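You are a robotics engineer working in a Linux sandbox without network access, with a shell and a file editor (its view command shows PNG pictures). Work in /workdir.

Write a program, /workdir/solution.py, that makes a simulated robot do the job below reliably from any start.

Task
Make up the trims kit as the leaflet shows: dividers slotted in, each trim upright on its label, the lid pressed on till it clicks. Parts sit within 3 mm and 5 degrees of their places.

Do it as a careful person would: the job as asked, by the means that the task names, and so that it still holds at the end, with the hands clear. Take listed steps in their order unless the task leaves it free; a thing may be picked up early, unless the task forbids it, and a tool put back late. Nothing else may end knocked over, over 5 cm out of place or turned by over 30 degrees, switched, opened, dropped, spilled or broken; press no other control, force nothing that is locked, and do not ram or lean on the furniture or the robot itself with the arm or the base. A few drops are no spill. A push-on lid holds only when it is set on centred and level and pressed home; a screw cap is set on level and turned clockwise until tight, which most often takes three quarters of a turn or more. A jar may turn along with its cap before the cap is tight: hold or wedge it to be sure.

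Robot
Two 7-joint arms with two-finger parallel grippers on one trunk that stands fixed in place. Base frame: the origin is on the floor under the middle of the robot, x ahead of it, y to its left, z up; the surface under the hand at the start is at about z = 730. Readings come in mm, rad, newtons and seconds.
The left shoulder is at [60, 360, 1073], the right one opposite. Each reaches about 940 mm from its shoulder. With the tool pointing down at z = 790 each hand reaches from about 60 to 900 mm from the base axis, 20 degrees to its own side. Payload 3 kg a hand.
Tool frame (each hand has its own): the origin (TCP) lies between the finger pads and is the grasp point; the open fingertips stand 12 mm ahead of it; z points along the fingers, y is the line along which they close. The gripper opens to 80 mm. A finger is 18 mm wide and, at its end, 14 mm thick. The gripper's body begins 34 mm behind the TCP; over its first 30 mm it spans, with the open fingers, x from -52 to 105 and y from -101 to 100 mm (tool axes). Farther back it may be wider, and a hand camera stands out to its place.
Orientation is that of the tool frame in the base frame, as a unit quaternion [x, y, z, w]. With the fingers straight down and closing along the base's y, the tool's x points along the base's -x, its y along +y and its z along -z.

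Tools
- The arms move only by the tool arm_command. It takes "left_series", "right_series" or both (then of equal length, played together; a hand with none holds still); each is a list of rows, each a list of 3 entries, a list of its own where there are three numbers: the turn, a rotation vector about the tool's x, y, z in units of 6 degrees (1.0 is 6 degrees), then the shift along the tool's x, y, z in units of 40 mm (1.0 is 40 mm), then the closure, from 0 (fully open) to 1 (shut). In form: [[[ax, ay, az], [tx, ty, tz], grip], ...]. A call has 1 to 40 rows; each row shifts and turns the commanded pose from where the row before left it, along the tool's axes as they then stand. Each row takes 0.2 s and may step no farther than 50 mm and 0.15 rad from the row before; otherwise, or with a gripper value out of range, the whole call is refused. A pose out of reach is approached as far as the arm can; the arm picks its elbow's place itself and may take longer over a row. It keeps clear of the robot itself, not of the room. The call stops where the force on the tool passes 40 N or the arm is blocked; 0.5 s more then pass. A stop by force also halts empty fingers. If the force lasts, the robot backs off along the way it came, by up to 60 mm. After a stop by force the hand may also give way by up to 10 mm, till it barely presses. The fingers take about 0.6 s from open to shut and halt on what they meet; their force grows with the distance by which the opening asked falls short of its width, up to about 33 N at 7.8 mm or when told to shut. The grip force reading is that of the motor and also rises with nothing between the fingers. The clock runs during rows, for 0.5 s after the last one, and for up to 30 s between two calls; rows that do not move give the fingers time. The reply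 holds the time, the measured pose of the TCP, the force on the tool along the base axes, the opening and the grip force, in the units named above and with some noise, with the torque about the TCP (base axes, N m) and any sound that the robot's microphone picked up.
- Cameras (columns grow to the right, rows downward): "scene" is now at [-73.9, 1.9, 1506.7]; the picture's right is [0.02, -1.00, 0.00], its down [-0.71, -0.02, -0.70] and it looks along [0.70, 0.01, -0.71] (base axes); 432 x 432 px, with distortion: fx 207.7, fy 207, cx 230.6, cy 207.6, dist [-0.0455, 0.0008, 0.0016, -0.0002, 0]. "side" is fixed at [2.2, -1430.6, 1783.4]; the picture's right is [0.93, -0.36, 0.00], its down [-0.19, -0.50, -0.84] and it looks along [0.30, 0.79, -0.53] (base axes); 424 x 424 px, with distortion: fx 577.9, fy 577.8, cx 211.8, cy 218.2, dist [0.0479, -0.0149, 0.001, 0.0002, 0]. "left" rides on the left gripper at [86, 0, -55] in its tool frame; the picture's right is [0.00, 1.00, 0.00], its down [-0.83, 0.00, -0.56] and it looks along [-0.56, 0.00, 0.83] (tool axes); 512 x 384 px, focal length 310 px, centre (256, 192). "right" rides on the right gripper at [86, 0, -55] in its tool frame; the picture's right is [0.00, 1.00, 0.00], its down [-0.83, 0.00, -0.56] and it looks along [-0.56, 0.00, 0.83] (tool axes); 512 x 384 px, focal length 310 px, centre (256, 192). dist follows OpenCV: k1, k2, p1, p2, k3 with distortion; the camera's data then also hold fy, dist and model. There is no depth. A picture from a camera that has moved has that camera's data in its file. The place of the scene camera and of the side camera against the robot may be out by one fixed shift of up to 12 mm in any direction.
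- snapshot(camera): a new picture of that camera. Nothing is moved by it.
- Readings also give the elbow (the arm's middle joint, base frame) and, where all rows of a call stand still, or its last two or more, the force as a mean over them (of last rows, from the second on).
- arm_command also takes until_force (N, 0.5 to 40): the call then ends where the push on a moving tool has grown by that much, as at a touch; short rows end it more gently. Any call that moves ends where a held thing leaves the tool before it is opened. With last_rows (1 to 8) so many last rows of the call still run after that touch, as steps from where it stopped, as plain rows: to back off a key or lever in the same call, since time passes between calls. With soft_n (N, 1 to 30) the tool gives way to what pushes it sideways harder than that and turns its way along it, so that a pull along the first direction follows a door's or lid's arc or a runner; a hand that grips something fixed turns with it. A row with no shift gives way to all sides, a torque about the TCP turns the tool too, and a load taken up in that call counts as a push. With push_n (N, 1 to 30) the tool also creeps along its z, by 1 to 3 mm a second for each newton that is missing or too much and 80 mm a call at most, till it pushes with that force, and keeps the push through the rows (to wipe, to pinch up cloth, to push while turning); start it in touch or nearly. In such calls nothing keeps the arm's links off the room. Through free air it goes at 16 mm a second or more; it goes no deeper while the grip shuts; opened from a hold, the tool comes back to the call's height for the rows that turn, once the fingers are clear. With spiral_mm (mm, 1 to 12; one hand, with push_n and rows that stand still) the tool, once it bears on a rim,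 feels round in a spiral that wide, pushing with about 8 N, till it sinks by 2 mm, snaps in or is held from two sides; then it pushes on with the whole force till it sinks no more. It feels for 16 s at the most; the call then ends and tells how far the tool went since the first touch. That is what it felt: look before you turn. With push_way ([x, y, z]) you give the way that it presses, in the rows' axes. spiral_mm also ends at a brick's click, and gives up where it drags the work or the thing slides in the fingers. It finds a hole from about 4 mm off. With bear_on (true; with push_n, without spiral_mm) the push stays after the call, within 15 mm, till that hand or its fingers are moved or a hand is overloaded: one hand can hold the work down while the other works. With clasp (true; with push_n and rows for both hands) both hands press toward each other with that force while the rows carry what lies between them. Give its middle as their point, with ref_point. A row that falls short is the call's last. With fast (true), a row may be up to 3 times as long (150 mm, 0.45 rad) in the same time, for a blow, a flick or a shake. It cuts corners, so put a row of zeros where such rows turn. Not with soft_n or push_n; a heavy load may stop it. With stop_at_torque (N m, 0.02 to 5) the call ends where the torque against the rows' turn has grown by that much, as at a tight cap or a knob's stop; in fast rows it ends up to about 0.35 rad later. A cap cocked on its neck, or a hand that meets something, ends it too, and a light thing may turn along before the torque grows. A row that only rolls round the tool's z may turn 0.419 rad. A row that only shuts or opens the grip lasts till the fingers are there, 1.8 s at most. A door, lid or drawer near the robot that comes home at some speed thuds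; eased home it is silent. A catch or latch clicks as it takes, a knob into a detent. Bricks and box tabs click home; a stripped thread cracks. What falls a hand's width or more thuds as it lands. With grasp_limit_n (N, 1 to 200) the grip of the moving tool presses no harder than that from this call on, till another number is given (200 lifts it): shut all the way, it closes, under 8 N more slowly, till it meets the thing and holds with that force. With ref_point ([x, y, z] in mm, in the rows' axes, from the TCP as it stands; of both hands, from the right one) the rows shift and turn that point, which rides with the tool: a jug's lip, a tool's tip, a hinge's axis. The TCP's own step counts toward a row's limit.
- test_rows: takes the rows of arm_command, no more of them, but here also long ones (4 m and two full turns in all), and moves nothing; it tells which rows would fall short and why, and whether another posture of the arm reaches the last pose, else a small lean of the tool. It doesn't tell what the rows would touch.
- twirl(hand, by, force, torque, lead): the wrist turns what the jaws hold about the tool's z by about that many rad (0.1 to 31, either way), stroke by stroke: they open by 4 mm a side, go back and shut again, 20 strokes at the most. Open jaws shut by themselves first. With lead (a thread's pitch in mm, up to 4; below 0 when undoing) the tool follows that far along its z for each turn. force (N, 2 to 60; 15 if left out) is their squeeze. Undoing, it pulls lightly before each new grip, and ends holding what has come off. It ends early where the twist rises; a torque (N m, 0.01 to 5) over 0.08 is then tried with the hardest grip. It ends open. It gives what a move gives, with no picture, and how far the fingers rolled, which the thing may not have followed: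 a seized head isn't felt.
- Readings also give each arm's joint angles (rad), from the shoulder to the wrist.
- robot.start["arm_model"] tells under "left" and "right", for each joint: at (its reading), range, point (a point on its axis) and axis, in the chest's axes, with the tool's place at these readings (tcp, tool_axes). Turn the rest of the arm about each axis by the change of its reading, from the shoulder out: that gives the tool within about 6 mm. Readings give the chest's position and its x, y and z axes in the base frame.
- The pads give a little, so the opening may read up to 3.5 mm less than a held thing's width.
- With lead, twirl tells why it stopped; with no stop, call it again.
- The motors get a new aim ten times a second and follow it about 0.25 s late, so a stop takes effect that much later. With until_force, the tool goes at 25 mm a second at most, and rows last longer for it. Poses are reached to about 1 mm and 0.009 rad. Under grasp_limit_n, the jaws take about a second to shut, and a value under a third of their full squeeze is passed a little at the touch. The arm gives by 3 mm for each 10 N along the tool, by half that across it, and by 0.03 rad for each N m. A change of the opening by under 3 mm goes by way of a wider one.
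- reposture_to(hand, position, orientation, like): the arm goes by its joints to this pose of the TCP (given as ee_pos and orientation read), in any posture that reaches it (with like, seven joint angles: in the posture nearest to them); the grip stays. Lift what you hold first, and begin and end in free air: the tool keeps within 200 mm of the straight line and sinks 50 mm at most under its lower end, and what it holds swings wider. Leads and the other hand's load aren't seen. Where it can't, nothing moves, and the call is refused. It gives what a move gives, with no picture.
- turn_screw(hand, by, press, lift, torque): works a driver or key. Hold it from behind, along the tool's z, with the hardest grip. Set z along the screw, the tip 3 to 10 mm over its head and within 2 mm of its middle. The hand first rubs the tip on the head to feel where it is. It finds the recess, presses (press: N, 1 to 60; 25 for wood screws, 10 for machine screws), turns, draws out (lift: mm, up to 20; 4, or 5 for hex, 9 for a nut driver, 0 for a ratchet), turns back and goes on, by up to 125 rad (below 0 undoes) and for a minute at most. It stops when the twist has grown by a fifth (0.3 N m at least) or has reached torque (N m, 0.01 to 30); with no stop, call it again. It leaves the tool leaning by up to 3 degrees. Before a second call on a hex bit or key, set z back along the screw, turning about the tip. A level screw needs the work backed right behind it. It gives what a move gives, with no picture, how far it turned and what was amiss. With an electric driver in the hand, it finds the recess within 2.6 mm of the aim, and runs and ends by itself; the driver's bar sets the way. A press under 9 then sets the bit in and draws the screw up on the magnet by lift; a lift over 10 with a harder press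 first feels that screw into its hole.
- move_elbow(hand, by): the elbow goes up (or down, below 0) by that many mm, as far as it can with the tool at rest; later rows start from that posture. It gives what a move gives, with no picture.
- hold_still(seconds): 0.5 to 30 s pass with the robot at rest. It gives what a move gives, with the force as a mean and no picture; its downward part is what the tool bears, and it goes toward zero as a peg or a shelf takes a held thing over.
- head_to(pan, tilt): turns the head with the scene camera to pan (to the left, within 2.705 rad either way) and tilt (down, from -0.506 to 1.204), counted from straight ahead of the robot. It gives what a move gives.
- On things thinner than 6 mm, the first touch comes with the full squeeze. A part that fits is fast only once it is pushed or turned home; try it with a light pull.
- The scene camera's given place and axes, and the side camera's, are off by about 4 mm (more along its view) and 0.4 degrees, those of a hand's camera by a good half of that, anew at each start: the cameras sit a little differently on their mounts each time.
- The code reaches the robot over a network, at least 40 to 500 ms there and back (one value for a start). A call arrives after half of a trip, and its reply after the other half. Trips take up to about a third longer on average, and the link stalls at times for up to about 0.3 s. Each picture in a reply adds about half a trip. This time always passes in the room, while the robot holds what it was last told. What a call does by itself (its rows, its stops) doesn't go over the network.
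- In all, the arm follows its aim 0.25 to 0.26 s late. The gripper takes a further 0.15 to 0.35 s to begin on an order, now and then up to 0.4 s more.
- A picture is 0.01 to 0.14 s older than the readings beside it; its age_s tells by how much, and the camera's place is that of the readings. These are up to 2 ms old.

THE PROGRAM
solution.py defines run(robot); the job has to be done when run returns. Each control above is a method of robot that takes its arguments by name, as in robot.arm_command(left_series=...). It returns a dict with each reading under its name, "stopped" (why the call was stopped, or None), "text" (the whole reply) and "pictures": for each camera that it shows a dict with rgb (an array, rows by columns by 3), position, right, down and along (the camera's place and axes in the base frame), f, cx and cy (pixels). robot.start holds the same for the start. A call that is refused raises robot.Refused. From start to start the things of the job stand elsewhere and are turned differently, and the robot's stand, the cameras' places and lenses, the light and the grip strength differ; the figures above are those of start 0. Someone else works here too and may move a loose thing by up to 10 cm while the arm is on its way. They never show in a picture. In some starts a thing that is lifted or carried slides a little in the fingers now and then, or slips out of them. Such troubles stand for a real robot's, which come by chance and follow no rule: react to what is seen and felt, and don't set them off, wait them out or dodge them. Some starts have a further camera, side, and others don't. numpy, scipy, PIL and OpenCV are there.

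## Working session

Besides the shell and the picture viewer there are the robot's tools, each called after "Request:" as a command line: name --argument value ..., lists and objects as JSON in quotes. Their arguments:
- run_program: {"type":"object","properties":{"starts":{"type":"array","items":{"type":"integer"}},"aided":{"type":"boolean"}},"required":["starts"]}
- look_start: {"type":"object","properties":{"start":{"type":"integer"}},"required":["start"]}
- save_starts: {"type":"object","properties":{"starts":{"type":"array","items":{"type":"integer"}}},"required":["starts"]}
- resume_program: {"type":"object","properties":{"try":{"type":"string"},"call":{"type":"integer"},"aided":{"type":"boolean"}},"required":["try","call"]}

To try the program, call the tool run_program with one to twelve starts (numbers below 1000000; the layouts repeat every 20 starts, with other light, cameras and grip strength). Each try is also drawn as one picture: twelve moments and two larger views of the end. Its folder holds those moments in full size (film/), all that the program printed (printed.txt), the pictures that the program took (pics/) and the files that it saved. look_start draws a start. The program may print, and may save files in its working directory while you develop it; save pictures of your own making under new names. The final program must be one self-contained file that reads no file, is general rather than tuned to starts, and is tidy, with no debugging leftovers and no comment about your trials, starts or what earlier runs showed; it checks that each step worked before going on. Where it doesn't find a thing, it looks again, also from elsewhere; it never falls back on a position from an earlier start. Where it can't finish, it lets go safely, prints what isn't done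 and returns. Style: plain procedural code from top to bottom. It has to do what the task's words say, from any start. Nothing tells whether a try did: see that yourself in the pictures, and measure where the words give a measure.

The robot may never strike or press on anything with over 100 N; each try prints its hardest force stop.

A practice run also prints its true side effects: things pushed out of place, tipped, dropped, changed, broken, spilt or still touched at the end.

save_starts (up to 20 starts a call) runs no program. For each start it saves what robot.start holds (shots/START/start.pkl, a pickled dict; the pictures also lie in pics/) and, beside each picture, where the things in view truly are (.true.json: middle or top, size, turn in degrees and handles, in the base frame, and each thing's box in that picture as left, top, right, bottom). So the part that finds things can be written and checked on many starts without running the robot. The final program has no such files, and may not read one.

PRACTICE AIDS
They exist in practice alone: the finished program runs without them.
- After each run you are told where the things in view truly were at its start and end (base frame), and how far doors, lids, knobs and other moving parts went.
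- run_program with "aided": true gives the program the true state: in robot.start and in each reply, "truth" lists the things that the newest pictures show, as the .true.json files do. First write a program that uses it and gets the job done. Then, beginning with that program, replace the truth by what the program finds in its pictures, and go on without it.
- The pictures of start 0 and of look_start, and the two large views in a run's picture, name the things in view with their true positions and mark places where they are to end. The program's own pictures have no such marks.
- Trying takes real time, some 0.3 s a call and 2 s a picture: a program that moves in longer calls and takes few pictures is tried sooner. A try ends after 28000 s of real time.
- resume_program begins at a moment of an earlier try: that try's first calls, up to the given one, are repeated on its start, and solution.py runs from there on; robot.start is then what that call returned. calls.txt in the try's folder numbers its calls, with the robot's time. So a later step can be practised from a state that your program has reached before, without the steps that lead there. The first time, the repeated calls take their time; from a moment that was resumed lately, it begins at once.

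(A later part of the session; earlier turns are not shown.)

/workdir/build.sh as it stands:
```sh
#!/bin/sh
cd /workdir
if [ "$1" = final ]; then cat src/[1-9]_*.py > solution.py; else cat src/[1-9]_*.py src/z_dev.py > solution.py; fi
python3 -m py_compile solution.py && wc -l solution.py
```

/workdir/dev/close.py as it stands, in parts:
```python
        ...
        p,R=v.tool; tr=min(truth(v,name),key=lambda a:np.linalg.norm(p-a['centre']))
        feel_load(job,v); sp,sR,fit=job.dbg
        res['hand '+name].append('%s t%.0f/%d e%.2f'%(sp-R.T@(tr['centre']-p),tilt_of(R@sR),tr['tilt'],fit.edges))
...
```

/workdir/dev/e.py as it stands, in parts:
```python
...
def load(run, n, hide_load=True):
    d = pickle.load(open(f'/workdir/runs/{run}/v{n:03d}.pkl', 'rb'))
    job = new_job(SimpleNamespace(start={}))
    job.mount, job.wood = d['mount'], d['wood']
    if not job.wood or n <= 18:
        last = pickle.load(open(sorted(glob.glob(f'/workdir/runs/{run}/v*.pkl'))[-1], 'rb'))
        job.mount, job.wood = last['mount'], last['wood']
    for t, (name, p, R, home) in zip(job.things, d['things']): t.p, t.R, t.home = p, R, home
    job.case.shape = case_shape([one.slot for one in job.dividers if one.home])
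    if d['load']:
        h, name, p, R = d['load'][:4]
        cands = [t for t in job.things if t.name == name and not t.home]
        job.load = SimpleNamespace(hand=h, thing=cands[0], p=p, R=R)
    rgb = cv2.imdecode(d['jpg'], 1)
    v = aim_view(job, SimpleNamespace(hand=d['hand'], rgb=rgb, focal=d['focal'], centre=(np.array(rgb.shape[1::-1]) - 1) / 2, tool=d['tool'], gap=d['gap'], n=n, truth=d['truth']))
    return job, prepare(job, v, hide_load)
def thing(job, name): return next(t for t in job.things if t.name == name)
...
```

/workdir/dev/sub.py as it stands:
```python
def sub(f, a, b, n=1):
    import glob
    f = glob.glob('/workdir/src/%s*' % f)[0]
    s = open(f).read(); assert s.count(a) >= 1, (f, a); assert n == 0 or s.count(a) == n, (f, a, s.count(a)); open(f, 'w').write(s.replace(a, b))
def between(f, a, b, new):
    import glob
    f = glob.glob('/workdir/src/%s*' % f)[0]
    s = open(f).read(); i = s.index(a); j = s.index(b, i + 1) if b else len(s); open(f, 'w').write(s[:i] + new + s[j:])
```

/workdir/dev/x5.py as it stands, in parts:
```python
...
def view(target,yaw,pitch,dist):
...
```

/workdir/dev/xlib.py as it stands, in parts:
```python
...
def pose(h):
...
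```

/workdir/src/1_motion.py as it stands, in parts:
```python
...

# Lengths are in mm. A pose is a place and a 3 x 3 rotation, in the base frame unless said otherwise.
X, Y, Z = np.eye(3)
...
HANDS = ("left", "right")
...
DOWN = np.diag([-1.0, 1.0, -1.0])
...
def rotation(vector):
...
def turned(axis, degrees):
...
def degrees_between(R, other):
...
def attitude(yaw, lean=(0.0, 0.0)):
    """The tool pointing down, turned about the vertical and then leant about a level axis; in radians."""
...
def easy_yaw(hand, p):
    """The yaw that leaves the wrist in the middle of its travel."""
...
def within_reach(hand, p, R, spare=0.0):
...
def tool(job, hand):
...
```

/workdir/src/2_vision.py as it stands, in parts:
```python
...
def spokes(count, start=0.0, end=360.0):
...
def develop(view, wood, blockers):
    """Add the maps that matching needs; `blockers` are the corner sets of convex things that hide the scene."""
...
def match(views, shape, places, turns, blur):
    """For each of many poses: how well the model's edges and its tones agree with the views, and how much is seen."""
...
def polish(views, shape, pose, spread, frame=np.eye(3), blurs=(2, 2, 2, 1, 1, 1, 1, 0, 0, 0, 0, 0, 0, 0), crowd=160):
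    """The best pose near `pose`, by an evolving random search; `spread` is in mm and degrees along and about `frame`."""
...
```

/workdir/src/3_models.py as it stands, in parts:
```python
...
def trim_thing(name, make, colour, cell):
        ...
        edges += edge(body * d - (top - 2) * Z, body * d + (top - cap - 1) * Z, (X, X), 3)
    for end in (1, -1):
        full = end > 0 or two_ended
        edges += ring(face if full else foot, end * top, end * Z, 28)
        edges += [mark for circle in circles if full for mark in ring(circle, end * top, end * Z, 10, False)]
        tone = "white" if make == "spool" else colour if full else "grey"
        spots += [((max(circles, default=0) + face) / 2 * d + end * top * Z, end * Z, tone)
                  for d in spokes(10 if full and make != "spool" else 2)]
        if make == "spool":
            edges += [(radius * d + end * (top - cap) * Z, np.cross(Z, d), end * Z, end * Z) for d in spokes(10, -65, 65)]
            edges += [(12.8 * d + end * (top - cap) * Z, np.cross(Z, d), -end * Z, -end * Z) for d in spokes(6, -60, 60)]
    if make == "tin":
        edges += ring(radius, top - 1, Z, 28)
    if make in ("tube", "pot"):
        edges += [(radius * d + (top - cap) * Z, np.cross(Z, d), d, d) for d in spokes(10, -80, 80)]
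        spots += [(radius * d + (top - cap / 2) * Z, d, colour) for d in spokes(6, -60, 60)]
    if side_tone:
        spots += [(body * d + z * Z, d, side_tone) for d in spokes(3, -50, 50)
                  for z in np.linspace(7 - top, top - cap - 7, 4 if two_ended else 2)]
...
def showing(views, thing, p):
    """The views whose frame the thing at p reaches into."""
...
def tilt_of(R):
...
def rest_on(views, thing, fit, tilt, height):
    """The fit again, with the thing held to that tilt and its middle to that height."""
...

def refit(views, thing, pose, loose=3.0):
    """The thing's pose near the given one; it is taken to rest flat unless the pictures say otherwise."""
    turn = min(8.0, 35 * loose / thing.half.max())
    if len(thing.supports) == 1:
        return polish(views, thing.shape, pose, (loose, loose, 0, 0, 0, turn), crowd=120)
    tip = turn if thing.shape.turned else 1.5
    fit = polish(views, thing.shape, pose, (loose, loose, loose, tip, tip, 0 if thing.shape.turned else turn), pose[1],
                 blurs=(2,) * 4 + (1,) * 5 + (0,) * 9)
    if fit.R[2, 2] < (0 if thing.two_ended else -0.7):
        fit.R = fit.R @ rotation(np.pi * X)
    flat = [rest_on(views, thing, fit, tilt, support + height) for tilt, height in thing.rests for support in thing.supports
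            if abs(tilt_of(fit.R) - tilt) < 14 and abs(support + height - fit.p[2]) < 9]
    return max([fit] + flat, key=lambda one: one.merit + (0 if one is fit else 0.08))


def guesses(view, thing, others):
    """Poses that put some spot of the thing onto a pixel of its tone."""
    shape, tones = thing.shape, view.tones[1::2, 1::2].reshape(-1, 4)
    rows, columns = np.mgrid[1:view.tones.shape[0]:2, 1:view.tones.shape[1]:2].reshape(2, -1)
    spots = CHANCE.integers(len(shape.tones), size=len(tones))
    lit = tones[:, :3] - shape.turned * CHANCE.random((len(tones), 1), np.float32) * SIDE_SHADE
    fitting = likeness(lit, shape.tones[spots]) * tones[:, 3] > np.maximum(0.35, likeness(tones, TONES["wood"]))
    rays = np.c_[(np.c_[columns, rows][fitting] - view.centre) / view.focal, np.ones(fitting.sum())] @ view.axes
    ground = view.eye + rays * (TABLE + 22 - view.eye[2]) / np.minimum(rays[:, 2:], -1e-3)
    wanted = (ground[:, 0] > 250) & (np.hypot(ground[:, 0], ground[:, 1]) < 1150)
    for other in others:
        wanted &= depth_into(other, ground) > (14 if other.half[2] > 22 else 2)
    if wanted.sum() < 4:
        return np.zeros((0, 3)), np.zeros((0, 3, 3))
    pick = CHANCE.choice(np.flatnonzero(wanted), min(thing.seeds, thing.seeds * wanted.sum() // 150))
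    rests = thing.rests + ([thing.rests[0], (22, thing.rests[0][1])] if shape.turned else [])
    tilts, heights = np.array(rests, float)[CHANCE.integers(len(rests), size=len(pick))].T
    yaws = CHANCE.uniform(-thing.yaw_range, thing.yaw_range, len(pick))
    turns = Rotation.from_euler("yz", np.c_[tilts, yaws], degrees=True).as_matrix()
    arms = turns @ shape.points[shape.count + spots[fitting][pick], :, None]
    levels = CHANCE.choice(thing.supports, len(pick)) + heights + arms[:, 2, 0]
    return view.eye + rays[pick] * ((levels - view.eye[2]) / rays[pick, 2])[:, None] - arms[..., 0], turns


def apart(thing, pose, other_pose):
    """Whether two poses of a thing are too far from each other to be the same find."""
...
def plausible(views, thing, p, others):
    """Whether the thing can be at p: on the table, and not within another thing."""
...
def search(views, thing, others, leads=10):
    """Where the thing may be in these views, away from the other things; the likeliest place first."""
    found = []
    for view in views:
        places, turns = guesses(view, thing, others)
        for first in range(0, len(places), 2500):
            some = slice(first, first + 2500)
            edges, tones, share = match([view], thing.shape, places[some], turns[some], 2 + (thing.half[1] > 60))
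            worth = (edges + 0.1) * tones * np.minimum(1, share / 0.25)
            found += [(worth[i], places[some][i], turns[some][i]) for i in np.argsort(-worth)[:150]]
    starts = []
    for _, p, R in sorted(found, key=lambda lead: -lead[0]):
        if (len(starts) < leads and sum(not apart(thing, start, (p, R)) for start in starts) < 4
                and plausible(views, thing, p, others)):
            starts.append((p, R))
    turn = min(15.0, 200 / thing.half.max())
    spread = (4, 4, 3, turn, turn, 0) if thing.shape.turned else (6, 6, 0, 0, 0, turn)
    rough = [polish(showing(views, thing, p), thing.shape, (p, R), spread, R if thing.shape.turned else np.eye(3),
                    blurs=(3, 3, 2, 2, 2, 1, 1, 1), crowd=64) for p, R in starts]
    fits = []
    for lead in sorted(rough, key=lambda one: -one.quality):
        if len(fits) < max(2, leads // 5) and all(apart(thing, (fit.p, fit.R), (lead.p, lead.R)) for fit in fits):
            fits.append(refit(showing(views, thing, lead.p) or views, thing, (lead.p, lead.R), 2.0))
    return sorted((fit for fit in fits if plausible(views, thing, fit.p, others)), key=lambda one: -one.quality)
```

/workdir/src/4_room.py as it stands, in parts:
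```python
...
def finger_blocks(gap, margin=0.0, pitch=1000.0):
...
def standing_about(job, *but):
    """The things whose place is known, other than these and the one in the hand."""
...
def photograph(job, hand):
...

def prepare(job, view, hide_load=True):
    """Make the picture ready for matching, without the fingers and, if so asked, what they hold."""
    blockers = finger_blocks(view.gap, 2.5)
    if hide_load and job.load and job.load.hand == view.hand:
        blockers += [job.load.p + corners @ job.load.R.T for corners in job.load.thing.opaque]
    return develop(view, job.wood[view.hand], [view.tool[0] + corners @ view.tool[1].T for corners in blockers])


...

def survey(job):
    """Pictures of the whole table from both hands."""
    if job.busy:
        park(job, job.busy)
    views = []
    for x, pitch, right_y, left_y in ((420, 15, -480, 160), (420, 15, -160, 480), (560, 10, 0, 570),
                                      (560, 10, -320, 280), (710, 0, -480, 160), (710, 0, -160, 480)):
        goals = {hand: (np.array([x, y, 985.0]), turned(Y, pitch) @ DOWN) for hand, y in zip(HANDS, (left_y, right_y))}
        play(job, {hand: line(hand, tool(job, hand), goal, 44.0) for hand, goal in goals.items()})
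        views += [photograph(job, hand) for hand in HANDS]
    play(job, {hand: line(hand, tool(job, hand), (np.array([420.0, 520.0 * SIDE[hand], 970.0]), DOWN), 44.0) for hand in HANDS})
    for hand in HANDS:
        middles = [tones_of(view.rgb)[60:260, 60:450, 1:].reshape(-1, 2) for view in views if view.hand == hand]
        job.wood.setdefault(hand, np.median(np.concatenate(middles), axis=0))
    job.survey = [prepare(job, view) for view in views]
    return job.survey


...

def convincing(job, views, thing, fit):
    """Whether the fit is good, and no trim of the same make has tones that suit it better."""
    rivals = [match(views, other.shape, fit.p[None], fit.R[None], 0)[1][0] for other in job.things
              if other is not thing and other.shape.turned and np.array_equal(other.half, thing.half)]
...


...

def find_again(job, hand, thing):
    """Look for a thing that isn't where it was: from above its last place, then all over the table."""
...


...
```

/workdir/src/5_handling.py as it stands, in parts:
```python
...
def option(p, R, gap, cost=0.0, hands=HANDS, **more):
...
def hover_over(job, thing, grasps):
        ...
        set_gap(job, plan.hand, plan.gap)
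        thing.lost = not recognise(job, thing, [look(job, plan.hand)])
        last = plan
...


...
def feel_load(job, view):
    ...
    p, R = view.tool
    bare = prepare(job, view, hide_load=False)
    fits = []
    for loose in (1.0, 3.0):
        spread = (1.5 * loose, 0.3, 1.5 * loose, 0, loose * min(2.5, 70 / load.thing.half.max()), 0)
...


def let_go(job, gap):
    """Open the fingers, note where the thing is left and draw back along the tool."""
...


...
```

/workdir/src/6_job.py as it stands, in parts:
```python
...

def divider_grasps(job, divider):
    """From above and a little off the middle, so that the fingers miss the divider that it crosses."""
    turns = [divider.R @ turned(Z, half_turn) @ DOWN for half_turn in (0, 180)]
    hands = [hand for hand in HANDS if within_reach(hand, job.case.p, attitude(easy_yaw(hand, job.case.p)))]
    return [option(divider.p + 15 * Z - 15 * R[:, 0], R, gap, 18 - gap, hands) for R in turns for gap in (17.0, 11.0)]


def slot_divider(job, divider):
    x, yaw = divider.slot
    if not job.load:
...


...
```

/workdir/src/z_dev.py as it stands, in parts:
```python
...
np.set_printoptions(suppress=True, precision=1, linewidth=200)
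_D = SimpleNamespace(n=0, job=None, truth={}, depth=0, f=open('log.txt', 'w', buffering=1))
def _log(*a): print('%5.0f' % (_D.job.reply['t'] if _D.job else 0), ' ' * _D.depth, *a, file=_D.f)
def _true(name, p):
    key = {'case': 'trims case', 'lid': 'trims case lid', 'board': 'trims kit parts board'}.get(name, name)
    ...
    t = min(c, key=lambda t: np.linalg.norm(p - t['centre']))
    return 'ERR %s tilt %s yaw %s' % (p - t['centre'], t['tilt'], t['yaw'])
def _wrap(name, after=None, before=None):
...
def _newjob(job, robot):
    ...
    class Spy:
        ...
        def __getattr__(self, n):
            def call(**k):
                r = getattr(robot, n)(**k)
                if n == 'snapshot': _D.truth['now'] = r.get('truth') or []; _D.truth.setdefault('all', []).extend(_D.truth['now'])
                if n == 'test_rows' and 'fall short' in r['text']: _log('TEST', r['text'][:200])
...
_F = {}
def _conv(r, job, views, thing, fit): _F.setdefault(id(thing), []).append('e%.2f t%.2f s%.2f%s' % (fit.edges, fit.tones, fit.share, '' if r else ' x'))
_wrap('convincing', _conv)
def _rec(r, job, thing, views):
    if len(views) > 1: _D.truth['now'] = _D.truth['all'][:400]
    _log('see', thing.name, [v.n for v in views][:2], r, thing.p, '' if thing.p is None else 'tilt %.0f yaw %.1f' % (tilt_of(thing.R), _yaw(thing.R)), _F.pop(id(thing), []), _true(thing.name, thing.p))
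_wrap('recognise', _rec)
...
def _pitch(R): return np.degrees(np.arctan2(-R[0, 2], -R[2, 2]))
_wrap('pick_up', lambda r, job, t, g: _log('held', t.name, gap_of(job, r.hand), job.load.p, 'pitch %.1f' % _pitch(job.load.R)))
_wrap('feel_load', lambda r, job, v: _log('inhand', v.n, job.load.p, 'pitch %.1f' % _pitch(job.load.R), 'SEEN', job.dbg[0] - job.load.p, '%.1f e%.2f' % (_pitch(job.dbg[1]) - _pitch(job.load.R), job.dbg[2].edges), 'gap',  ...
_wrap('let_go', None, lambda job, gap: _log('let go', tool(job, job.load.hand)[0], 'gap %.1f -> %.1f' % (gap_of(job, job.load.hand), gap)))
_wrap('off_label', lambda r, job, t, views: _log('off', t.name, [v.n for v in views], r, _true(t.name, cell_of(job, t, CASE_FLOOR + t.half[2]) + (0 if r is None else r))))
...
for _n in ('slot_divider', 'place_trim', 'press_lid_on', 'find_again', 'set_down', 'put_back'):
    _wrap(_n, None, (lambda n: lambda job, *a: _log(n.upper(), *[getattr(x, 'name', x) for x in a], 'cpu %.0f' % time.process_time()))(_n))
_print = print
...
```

```bash
cd /workdir && python3 - <<'EOF'
import sys; sys.path.insert(0,'dev')
from sub import *
sub('3', """end * Z, end * Z) for d in spokes(10, -65, 65)]""", """end * Z, end * Z) for d in spokes(marks, -65, 65)]""")
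sub('3', """-end * Z, -end * Z) for d in spokes(6, -60, 60)]""", """-end * Z, -end * Z) for d in spokes(marks, -60, 60)]""")
sub('3', """        if make == "spool":
""", """        if make == "spool":
            marks = 4 if colour == "white" else 16
""")
between('3', "def refit(", "def guesses", '''def refit(views, thing, pose, loose=3.0):
    """Fits of the thing near the given pose; those in which it rests flat count for more."""
    turn = min(8.0, 35 * loose / thing.half.max())
    if len(thing.supports) == 1:
        return [polish(views, thing.shape, pose, (loose, loose, 0, 0, 0, turn), crowd=120)]
    tip = turn if thing.shape.turned else 1.5
    fit = polish(views, thing.shape, pose, (loose, loose, loose, tip, tip, 0 if thing.shape.turned else turn), pose[1],
                 blurs=(2,) * 4 + (1,) * 5 + (0,) * 9)
    if fit.R[2, 2] < (0 if thing.two_ended else -0.7):
        fit.R = fit.R @ rotation(np.pi * X)
    askew = min(abs(tilt_of(fit.R) - tilt) for tilt, _ in thing.rests)
    fit.quality *= 0.75 if thing.shape.turned and askew < 11 else 0.88
    return [fit] + [rest_on(views, thing, fit, tilt, support + height) for tilt, height in thing.rests for support in thing.supports
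                    if abs(tilt_of(fit.R) - tilt) < 35 and abs(support + height - fit.p[2]) < 9]


''')
between('3', "    fits = []\n    for lead in sorted(rough", None, '''    chosen = []
    for lead in sorted(rough, key=lambda one: -one.quality):
        if len(chosen) < max(2, leads // 5) and all(apart(thing, pose, (lead.p, lead.R)) for pose in chosen):
            chosen.append((lead.p, lead.R))
    fits = [fit for pose in chosen for fit in refit(showing(views, thing, pose[0]) or views, thing, pose, 2.0)]
    return [fit for fit in fits if plausible(views, thing, fit.p, others)]
''')
sub('3', "away from the other things; the likeliest place first.", "away from the other things.")
between('4', "def prepare(", "def survey", '''def prepare(job, view, target=None):
    """Make the picture ready for matching, without the fingers, their load and trims that may hide the target."""
    blockers = finger_blocks(view.gap, 2.5)
    if job.load and job.load.hand == view.hand and target is not job.load.thing:
        blockers += [job.load.p + corners @ job.load.R.T for corners in job.load.thing.opaque]
    blockers = [view.tool[0] + corners @ view.tool[1].T for corners in blockers]
    if target and not (job.load and target is job.load.thing):
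        blockers += [other.p + other.opaque[0] @ other.R.T for other in standing_about(job, target) if other.shape.turned
                     and 30 < (other.p - view.eye) @ view.axes[2] < (target.p - view.eye) @ view.axes[2]]
    return develop(view, job.wood[view.hand], blockers)


def look(job, hand, target=None):
    return prepare(job, photograph(job, hand), target)


''')
between('4', "def convincing(", "def find_again", '''def convincing(job, views, thing, fit, doubt=0.0):
    """Whether the fit is good, and no trim of the same make has tones that suit it better by more than `doubt`."""
    rivals = [match(views, other.shape, fit.p[None], fit.R[None], 0)[1][0] - doubt for other in job.things
              if other is not thing and other.shape.turned and np.array_equal(other.half, thing.half)]
    return fit.edges > 0.36 and fit.tones > max([0.22] + rivals) and fit.share > 0.12


def recognise(job, thing, views):
    """Bring the thing's pose up to date from these views, wherever it is in them; False if it isn't there."""
    def best():
        return max(fits, key=lambda fit: fit.quality)

    near = showing(views, thing, thing.p) if thing.p is not None and not thing.lost else []
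    fits = [fit for fit in refit(near, thing, (thing.p, thing.R)) if convincing(job, near, thing, fit, 0.1)] if near else []
    if not fits or np.linalg.norm(best().p - thing.p) > (6 if thing.shape.turned else 2.5):
        others = [other for other in standing_about(job, thing) if (other.name == "board") == (thing.name == "board")
                  and not other.home and (other is not job.case or not thing.home)]
        fits += [fit for fit in search(views, thing, others) if convincing(job, showing(views, thing, fit.p), thing, fit)]
    if fits:
        thing.p, thing.R, thing.lost = best().p, best().R, False
    return bool(fits)


''')
sub('5', "recognise(job, thing, [look(job, plan.hand)])", "recognise(job, thing, [look(job, plan.hand, thing)])")
between('5', "    bare = prepare(job, view, hide_load=False)", "def let_go", '''    prepare(job, view, load.thing)
    fits = []
    for loose in (0.4, 1.5, 3.5):
        spread = (1.5 * loose, 0.3, 1.5 * loose, 0, loose * min(2.5, 70 / load.thing.half.max()), 0)
        fits.append(polish([view], load.thing.shape, (p + R @ load.p, R @ load.R), spread, R, (3, 3, 2, 2, 2, 2) + (1,) * 7))
    fit = max(fits, key=lambda one: one.merit + 0.08 * (one is fits[0]))
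    seen_p, seen_R = R.T @ (fit.p - p), R.T @ fit.R
    job.dbg = seen_p, seen_R, fit, load.p, load.R, fits[0]
    if fit.edges > 0.3 and (np.linalg.norm(seen_p - load.p) > 2.5 or degrees_between(seen_R, load.R) > 3):
        load.p, load.R = seen_p, seen_R


''')
between('6', "def divider_grasps(", "def slot_divider", '''def divider_grasps(job, divider):
    """From above and a little off the middle: the fingers miss the crossing, and the camera sees a notch or an end."""
    turns = [divider.R @ turned(Z, half_turn) @ DOWN for half_turn in (0, 180)]
    hands = [hand for hand in HANDS if within_reach(hand, job.case.p, attitude(easy_yaw(hand, job.case.p)))]
    along = 14 if divider.slot[1] else -12
    return [option(divider.p + 15 * Z + along * R[:, 0], R, gap, 18 - gap, hands) for R in turns for gap in (17.0, 11.0)]


''')
sub('1', "# Lengths are in mm.", "cv2.setNumThreads(1)\n\n# Lengths are in mm.")
between('z', "_wrap('feel_load'", "_wrap('let_go'", '''_wrap('feel_load', lambda r, job, v: _log('inhand', v.n, job.dbg[3], 'pitch %.1f' % _pitch(job.dbg[4]), 'SEEN', job.dbg[0] - job.dbg[3], '%.1f m%.2f/%.2f' % (_pitch(job.dbg[1]) - _pitch(job.dbg[4]), job.dbg[2].merit, job.dbg[5].merit), 'TAKEN' * (job.load.p is not job.dbg[3]), 'gap', v.gap, _true(job.load.thing.name, v.tool[0] + v.tool[1] @ job.dbg[3], v.tool[1])))
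''')
sub('z', "def _true(name, p):", "def _true(name, p, R=None):")
sub('z', "    return 'ERR %s", "    if R is not None: return 'TRUE %s tilt %s' % (R.T @ (t['centre'] - p), t['tilt'])\n    return 'ERR %s")
sub('z', "def _conv(r, job, views, thing, fit):", "def _conv(r, job, views, thing, fit, *a):")
sub('z', "'e%.2f t%.2f s%.2f%s' % (fit.edges, fit.tones, fit.share, '' if r else ' x')", "(-fit.quality, 'e%.2f t%.2f s%.2f%s' % (fit.edges, fit.tones, fit.share, '' if r else ' x'))")
sub('z', "_F.pop(id(thing), [])", "[x[1] for x in sorted(_F.pop(id(thing), []))[:2]]")
sub('z', "                if n == 'snapshot':", "                if r.get('t', 0) > _LIMIT: raise RuntimeError('dev time limit')\n                if n == 'snapshot':")
sub('z', "_D = Simple", "_LIMIT = 950; _T0 = time.time()\n_D = Simple")
sub('z', "'cpu %.0f' % time.process_time()", "'cpu %.0f wall %.0f' % (time.process_time(), time.time() - _T0)")
EOF
sed -i 's/return job, prepare(job, v, hide_load)/return job, prepare(job, v, None if hide_load or not job.load else job.load.thing)/' dev/e.py
sed -i 's/g=refit(\[v\],t,\(.*\))$/g=max(refit([prepare(job,v,t)],t,\1),key=lambda f:f.quality)/; s/sp,sR,fit=job.dbg/sp,sR,fit=job.dbg[:3]/' dev/close.py; python3 dev/close.py 010_start4 spool tin; ./build.sh
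```

```text
hand blue spool [ 0.7 -0.2 -0.4] t0/0 e0.96 | [ 0.2  0.  -0.6] t6/6 e0.84 | [-0.3 -0.4 -0.5] t1/0 e0.84 | [-1.  -0.4 -0.4] t5/4 e0.84
hand press stud tin [ 0.3 -0.1 -0.3] t0/0 e0.82 | [ 0.3 -0.2 -0.6] t0/0 e0.87 | [-0.3 -0.4 -0.8] t2/0 e0.80 | [-0.4  0.3 -0.4] t3/4 e0.79
hand red spool [ 0.5  0.1 -0.3] t0/0 e0.76 | [ 0.8 -0.6 -0.4] t0/0 e0.76 | [ 0.4 -0.5 -0.9] t0/0 e0.85 | [ 0.4 -0.1 -0.6] t6/5 e0.85
hand white spool [-0.4 -0.4 -0.4] t1/1 e0.80
rest blue spool [0.  0.3 0. ] t0/0 e0.82 | [-0.3 -0.1 -0. ] t0/0 e0.82 | [-0.7  0.   0. ] t0/0 e0.83 | [ 0.   0.3 -0. ] t0/0 e0.84
rest press stud tin [-0.7 -0.5  0. ] t0/0 e0.65 | [0.3 0.3 0. ] t0/0 e0.65 | [-0.1 -0.3 -0. ] t0/0 e0.67
rest red spool [-1.3  0.4  0.5] t0/0 e0.67 | [0.2 0.2 0.1] t0/0 e0.81 | [ 0.   0.3 -0. ] t0/0 e0.72 | [-0.7  0.5 -0. ] t0/0 e0.79
rest white spool [ 0.1 -0.3 -0. ] t0/0 e0.87
1329 solution.py
```

Request:
run_program --starts '[0,1,2,3,5,6,7,8,9,10,11,12]' --aided true

```text
start 0: the program ran to its end; ended at 711 s after 304 calls; force stops 0; side effects: none; picture: runs/011_start0/film.png
truly, at the start (base frame, mm): trims case middle [682.0, 23.0, 756.0], turned -103.0 degrees; long divider middle [558.0, -305.0, 758.0], turned -90.0 degrees; short divider middle [591.0, -245.0, 758.0], turned -90.0 degrees; short divider middle [621.0, -365.0, 758.0], turned -90.0 degrees; short divider middle [651.0, -245.0, 758.0], turned -90.0 degrees; small white spool middle [692.0, 528.0, 749.0], turned -12.0 degrees; small red spool middle [424.0, 357.0, 749.0], turned 51.0 degrees; small blue spool middle [527.0, 153.0, 749.0], turned -122.0 degrees; needle tube middle [796.0, 424.0, 757.0], turned -8.0 degrees; elastic roll middle [588.0, 302.0, 753.0], turned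 144.0 degrees; size label roll middle [611.0, 240.0, 753.0], turned -127.0 degrees; orange button pot middle [457.0, 45.0, 748.0], turned -124.0 degrees; press stud tin middle [465.0, 183.0, 744.0], turned -36.0 degrees; trims case lid middle [751.0, -305.0, 752.0], turned -90.0 degrees; small pink spool middle [578.0, 359.0, 757.0], turned -90.0 degrees; trims kit parts board middle [683.0, -305.0, 740.0], turned -90.0 degrees
truly, at the end (base frame, mm): trims case middle [683.0, 23.0, 756.0], turned -103.0 degrees; long divider middle [684.0, 23.0, 756.0], turned -103.0 degrees; short divider middle [591.0, -249.0, 758.0], turned -90.0 degrees; short divider middle [621.0, -365.0, 758.0], turned -90.0 degrees; short divider middle [651.0, -245.0, 758.0], turned -90.0 degrees; small white spool middle [692.0, 528.0, 749.0], turned -12.0 degrees; small red spool middle [424.0, 357.0, 749.0], turned 51.0 degrees; small blue spool middle [527.0, 153.0, 749.0], turned -122.0 degrees; needle tube middle [796.0, 424.0, 757.0], turned -8.0 degrees; elastic roll middle [588.0, 302.0, 753.0], turned 144.0 degrees; size label roll middle [611.0, 240.0, 753.0], turned -127.0 degrees; orange button pot middle [457.0, 45.0, 748.0], turned -124.0 degrees; press stud tin middle [465.0, 183.0, 744.0], turned -36.0 degrees; trims case lid middle [751.0, -305.0, 752.0], turned -90.0 degrees; small pink spool middle [578.0, 359.0, 757.0], turned -90.0 degrees; purple button pot middle [653.0, 427.0, 756.0], turned -90.0 degrees
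the short divider does not go into its slot; trying again
the short divider does not go into its slot; trying again
the short divider does not go into its slot; trying again
the short divider does not go into its slot; trying again
the short divider does not go into its slot; trying again
Not done: the short divider is not in place; the short divider is not in place; the short divider is not in place; the needle tube is not in place; the blue spool is not in place; the red spool is not in place; the white spool is not in place; the press stud tin is not in place; the orange button pot is not in place; the size label roll is not in place; the elastic roll is not in place; the lid is not in place

start 1: the simulator could not run this start; take another

start 2: the simulator could not run this start; take another

start 3: the program ran to its end; ended at 329 s after 118 calls; force stops 1, the hardest at 50 N; side effects: none; picture: runs/011_start3/film.png
truly, at the start (base frame, mm): trims case middle [711.0, -88.0, 756.0], turned -174.0 degrees; long divider middle [608.0, -355.0, 758.0], turned -90.0 degrees; short divider middle [641.0, -295.0, 758.0], turned -90.0 degrees; short divider middle [671.0, -415.0, 758.0], turned -90.0 degrees; short divider middle [701.0, -295.0, 758.0], turned -90.0 degrees; small white spool middle [821.0, 293.0, 757.0], turned -7.0 degrees; small red spool middle [440.0, 338.0, 749.0], turned -109.0 degrees; small blue spool middle [804.0, 77.0, 749.0], turned -90.0 degrees; needle tube middle [768.0, 182.0, 757.0], turned 168.0 degrees; elastic roll middle [897.0, 249.0, 745.0], turned -47.0 degrees; size label roll middle [618.0, 461.0, 745.0], turned 63.0 degrees; orange button pot middle [495.0, 172.0,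 748.0], turned -166.0 degrees; press stud tin middle [563.0, 94.0, 744.0], turned 115.0 degrees; trims case lid middle [801.0, -355.0, 752.0], turned -90.0 degrees; small pink spool middle [628.0, 309.0, 757.0], turned -90.0 degrees; purple button pot middle [703.0, 377.0, 756.0], turned -90.0 degrees
truly, at the end (base frame, mm): trims case middle [681.0, -108.0, 756.0], turned -174.0 degrees; long divider middle [681.0, -107.0, 756.0], turned -174.0 degrees; short divider middle [641.0, -295.0, 758.0], turned -90.0 degrees; short divider middle [677.0, -248.0, 758.0], turned -112.0 degrees; short divider middle [701.0, -295.0, 758.0], turned -90.0 degrees; small white spool middle [821.0, 293.0, 757.0], turned -7.0 degrees; small red spool middle [440.0, 338.0, 749.0], turned -109.0 degrees; small blue spool middle [804.0, 77.0, 749.0], turned -90.0 degrees; needle tube middle [768.0, 182.0, 757.0], turned 168.0 degrees; elastic roll middle [897.0, 249.0, 745.0], turned -47.0 degrees; size label roll middle [618.0, 461.0, 745.0], turned 63.0 degrees; orange button pot middle [495.0, 172.0, 748.0], turned -166.0 degrees; press stud tin middle [563.0, 94.0, 744.0], turned 115.0 degrees; trims case lid middle [801.0, -355.0, 752.0], turned -90.0 degrees; small pink spool middle [628.0, 309.0, 757.0], turned -90.0 degrees; purple button pot middle [703.0, 377.0, 756.0], turned -90.0 degrees
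stopped in row 5 (right hand): the force on the tool passed its limit at 50 N (the readings are from after the stop); the commanded pose is now the measured one; trying again
no hand can get at the short divider; trying again
no hand can get at the short divider; trying again
no hand can get at the short divider; trying again
no hand can get at the short divider; trying again
Not done: the short divider is not in place; the short divider is not in place; the needle tube is not in place; the blue spool is not in place; the red spool is not in place; the white spool is not in place; the press stud tin is not in place; the orange button pot is not in place; the size label roll is not in place; the elastic roll is not in place; the lid is not in place

start 5: the simulator could not run this start; take another

start 6: the program did not end by itself; ended at 24 s after 19 calls; force stops 0; side effects: none; picture: runs/011_start6/film.png
truly, at the start (base frame, mm): trims case middle [428.0, -88.0, 756.0], turned -10.0 degrees; long divider middle [558.0, -405.0, 758.0], turned -90.0 degrees; short divider middle [591.0, -345.0, 758.0], turned -90.0 degrees; short divider middle [621.0, -465.0, 758.0], turned -90.0 degrees; short divider middle [651.0, -345.0, 758.0], turned -90.0 degrees; small white spool middle [450.0, 228.0, 749.0], turned 79.0 degrees; small red spool middle [601.0, 422.0, 749.0], turned 109.0 degrees; small blue spool middle [421.0, 124.0, 749.0], turned 103.0 degrees; needle tube middle [481.0, 33.0, 749.0], turned 2.0 degrees; elastic roll middle [526.0, 285.0, 750.0], turned -20.0 degrees; size label roll middle [821.0, 195.0, 753.0], turned -67.0 degrees; orange button pot middle [733.0, 375.0, 752.0], turned 86.0 degrees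; press stud tin middle [764.0, 104.0, 752.0], turned 135.0 degrees; trims case lid middle [817.0, -437.0, 752.0], turned -20.0 degrees; purple button pot middle [653.0, 327.0, 756.0], turned -90.0 degrees; small pink spool middle [578.0, 259.0, 757.0], turned -90.0 degrees
truly, at the end (base frame, mm): trims case middle [428.0, -88.0, 756.0], turned -10.0 degrees; long divider middle [558.0, -405.0, 758.0], turned -90.0 degrees; short divider middle [591.0, -345.0, 758.0], turned -90.0 degrees; short divider middle [621.0, -465.0, 758.0], turned -90.0 degrees; short divider middle [651.0, -345.0, 758.0], turned -90.0 degrees; small white spool middle [450.0, 228.0, 749.0], turned 79.0 degrees; small red spool middle [601.0, 422.0, 749.0], turned 109.0 degrees; small blue spool middle [421.0, 124.0, 749.0], turned 103.0 degrees; needle tube middle [481.0, 33.0, 749.0], turned 2.0 degrees; elastic roll middle [526.0, 285.0, 750.0], turned -20.0 degrees; size label roll middle [821.0, 195.0, 753.0], turned -67.0 degrees; orange button pot middle [733.0, 375.0, 752.0], turned 86.0 degrees; press stud tin middle [764.0, 104.0, 752.0], turned 135.0 degrees; trims case lid middle [817.0, -437.0, 752.0], turned -20.0 degrees; purple button pot middle [653.0, 327.0, 756.0], turned -90.0 degrees; small pink spool middle [578.0, 259.0, 757.0], turned -90.0 degrees

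start 7: the simulator could not run this start; take another

start 8: the simulator could not run this start; take another

start 9: the simulator could not run this start; take another

start 10: the program ran to its end; ended at 368 s after 121 calls; force stops 1, the hardest at 47 N; side effects: trims short1 is still touched; picture: runs/011_start10/film.png
truly, at the start (base frame, mm): trims case middle [531.0, 1.0, 756.0], turned -19.0 degrees; long divider middle [558.0, -305.0, 758.0], turned -90.0 degrees; short divider middle [591.0, -245.0, 758.0], turned -90.0 degrees; short divider middle [621.0, -365.0, 758.0], turned -90.0 degrees; short divider middle [651.0, -245.0, 758.0], turned -90.0 degrees; small white spool middle [580.0, 512.0, 749.0], turned -173.0 degrees; small red spool middle [779.0, 395.0, 757.0], turned -101.0 degrees; small blue spool middle [785.0, 327.0, 757.0], turned -16.0 degrees; needle tube middle [471.0, 402.0, 749.0], turned 39.0 degrees; elastic roll middle [749.0, 267.0, 753.0], turned 113.0 degrees; size label roll middle [715.0, -87.0, 745.0], turned 164.0 degrees; orange button pot middle [417.0, 234.0, 748.0], turned 89.0 degrees; press stud tin middle [592.0, 239.0, 752.0], turned -122.0 degrees; trims case lid middle [794.0, -430.0, 749.0], turned -107.0 degrees; small pink spool middle [578.0, 359.0, 757.0], turned -90.0 degrees; purple button pot middle [653.0, 427.0, 756.0], turned -90.0 degrees
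truly, at the end (base frame, mm): trims case middle [487.0, -88.0, 756.0], turned 0.0 degrees; long divider middle [532.0, -212.0, 770.0], turned -87.0 degrees; short divider middle [591.0, -245.0, 758.0], turned -90.0 degrees; short divider middle [389.0, -520.0, 923.0], turned -180.0 degrees; short divider middle [651.0, -245.0, 758.0], turned -90.0 degrees; small white spool middle [580.0, 512.0, 749.0], turned -173.0 degrees; small red spool middle [779.0, 395.0, 757.0], turned -101.0 degrees; small blue spool middle [785.0, 327.0, 757.0], turned -16.0 degrees; needle tube middle [471.0, 402.0, 749.0], turned 39.0 degrees; elastic roll middle [749.0, 267.0, 753.0], turned 113.0 degrees; size label roll middle [715.0, -87.0, 745.0], turned 164.0 degrees; orange button pot middle [417.0, 234.0, 748.0], turned 89.0 degrees; press stud tin middle [592.0, 239.0, 752.0], turned -122.0 degrees; trims case lid middle [794.0, -430.0, 749.0], turned -107.0 degrees; small pink spool middle [578.0, 359.0, 757.0], turned -90.0 degrees; purple button pot middle [653.0, 427.0, 756.0], turned -90.0 degrees
stopped in row 6 (right hand): the force on the tool passed its limit at 47 N (the readings are from after the stop); the commanded pose is now the measured one; trying again
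no hand can get at the short divider; trying again
the short divider slipped out of the fingers; trying again
stopped in row 1 (left hand): the held thing left the tool; the commanded pose is now the measured one; trying again
no hand can get at the short divider; trying again
Not done: the short divider is not in place; the short divider is not in place; the needle tube is not in place; the blue spool is not in place; the red spool is not in place; the white spool is not in place; the press stud tin is not in place; the orange button pot is not in place; the size label roll is not in place; the elastic roll is not in place; the lid is not in place

start 11: the simulator could not run this start; take another

start 12: the program did not end by itself; ended at 60 s after 32 calls; force stops 0; side effects: none; picture: runs/011_start12/film.png
truly, at the start (base frame, mm): trims case middle [714.0, -157.0, 756.0], turned 79.0 degrees; long divider middle [608.0, -455.0, 758.0], turned -90.0 degrees; short divider middle [641.0, -395.0, 758.0], turned -90.0 degrees; short divider middle [671.0, -515.0, 758.0], turned -90.0 degrees; short divider middle [701.0, -395.0, 758.0], turned -90.0 degrees; small white spool middle [468.0, 194.0, 749.0], turned 76.0 degrees; small red spool middle [519.0, 82.0, 749.0], turned -18.0 degrees; small blue spool middle [705.0, 122.0, 757.0], turned -46.0 degrees; needle tube middle [594.0, -45.0, 749.0], turned -177.0 degrees; elastic roll middle [840.0, -4.0, 745.0], turned -83.0 degrees; size label roll middle [459.0, 53.0, 745.0], turned -141.0 degrees; orange button pot middle [570.0, 356.0, 748.0], turned 4.0 degrees; press stud tin middle [863.0, 208.0, 752.0], turned 128.0 degrees; trims case lid middle [801.0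, -455.0, 752.0], turned -90.0 degrees; small pink spool middle [628.0, 209.0, 757.0], turned -90.0 degrees; purple button pot middle [703.0, 277.0, 756.0], turned -90.0 degrees
truly, at the end (base frame, mm): trims case middle [714.0, -157.0, 756.0], turned 79.0 degrees; long divider middle [608.0, -455.0, 758.0], turned -90.0 degrees; short divider middle [641.0, -395.0, 758.0], turned -90.0 degrees; short divider middle [671.0, -515.0, 758.0], turned -90.0 degrees; short divider middle [701.0, -395.0, 758.0], turned -90.0 degrees; small white spool middle [468.0, 194.0, 749.0], turned 76.0 degrees; small red spool middle [519.0, 82.0, 749.0], turned -18.0 degrees; small blue spool middle [705.0, 122.0, 757.0], turned -46.0 degrees; needle tube middle [594.0, -45.0, 749.0], turned -177.0 degrees; elastic roll middle [840.0, -4.0, 745.0], turned -83.0 degrees; size label roll middle [459.0, 53.0, 745.0], turned -141.0 degrees; orange button pot middle [570.0, 356.0, 748.0], turned 4.0 degrees; press stud tin middle [863.0, 208.0, 752.0], turned 128.0 degrees; trims case lid middle [801.0, -455.0, 752.0], turned -90.0 degrees; trims kit leaflet middle [983.0, -140.0, 863.0], turned -90.0 degrees; trims kit parts board middle [733.0, -455.0, 740.0], turned -90.0 degrees
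```

```bash
cd /workdir; free -m; cat /sys/fs/cgroup/memory.max /sys/fs/cgroup/memory.peak /sys/fs/cgroup/memory.events /sys/fs/cgroup/cpu.max 2>/dev/null; ps aux --sort=-rss | head -8 | cut -c1-200; for s in 1 2 5 6 12; do echo == $s; ls runs/011_start$s | wc -l; tail -2 runs/011_start$s/log.txt | cut -c1-150; tail -3 runs/011_start$s/printed.txt; done; grep -h "cpu" runs/011_start0/log.txt | head -5
```

```text
               total        used        free      shared  buff/cache   available
Mem:            3987         256        3837          13          35        3730
Swap:              0           0           0
USER       PID %CPU %MEM    VSZ   RSS TTY      STAT START   TIME COMMAND
root         1  0.6  0.3  67580 13272 ?        S<Ll 18:39   1:14 /process_api --firecracker-init --addr 0.0.0.0:2024 --max-ws-buffer-size 32768 --block-local-connections --log-vsock-port 5002 --contro
agent    20430  0.0  0.1   7112  4236 ?        R    21:56   0:00 ps aux --sort=-rss
agent      444  0.0  0.0   6284  3584 ?        Ss   18:40   0:00 bash /dev/fd/3
agent    20424  0.0  0.0   6284  3576 ?        S    21:56   0:00 bash /dev/fd/3
agent    20432  0.0  0.0   7696  3316 ?        S    21:56   0:00 cut -c1-200
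agent    20431  0.0  0.0   7696  3264 ?        S    21:56   0:00 head -8
== 1
16
== 2
16
   22  see case [1, 2] True [ 694.1 -205.3  756. ] tilt 0 yaw 21.9 ['e0.58 t0.55 s2.77', 'e0.24 t0.23 s2.72 x'] ERR [ 1.1 -0.3  0. ] tilt 0 yaw 22.0
== 5
16
== 6
19
== 12
23
   20  see case [1, 2] True [ 713.1 -157.8  756. ] tilt 0 yaw 79.4 ['e0.53 t0.54 s3.04', 'e0.38 t0.16 s0.28 x'] ERR [-0.9 -0.8  0. ] tilt 0 yaw 79.0
   20  see leaflet [1, 2] True [ 995.9 -137.7  844. ] tilt 28 yaw 0.2 ['e1.14 t0.41 s1.77', 'e0.63 t0.50 s0.76'] ERR [ 12.9   2.3 -19. ] tilt 0 yaw -9
  109  SLOT_DIVIDER long divider cpu 113 wall 798
  213  SLOT_DIVIDER short divider cpu 114 wall 902
  341  SLOT_DIVIDER short divider cpu 119 wall 1095
  427  SLOT_DIVIDER short divider cpu 122 wall 1225
  513  SLOT_DIVIDER short divider cpu 125 wall 1369
```

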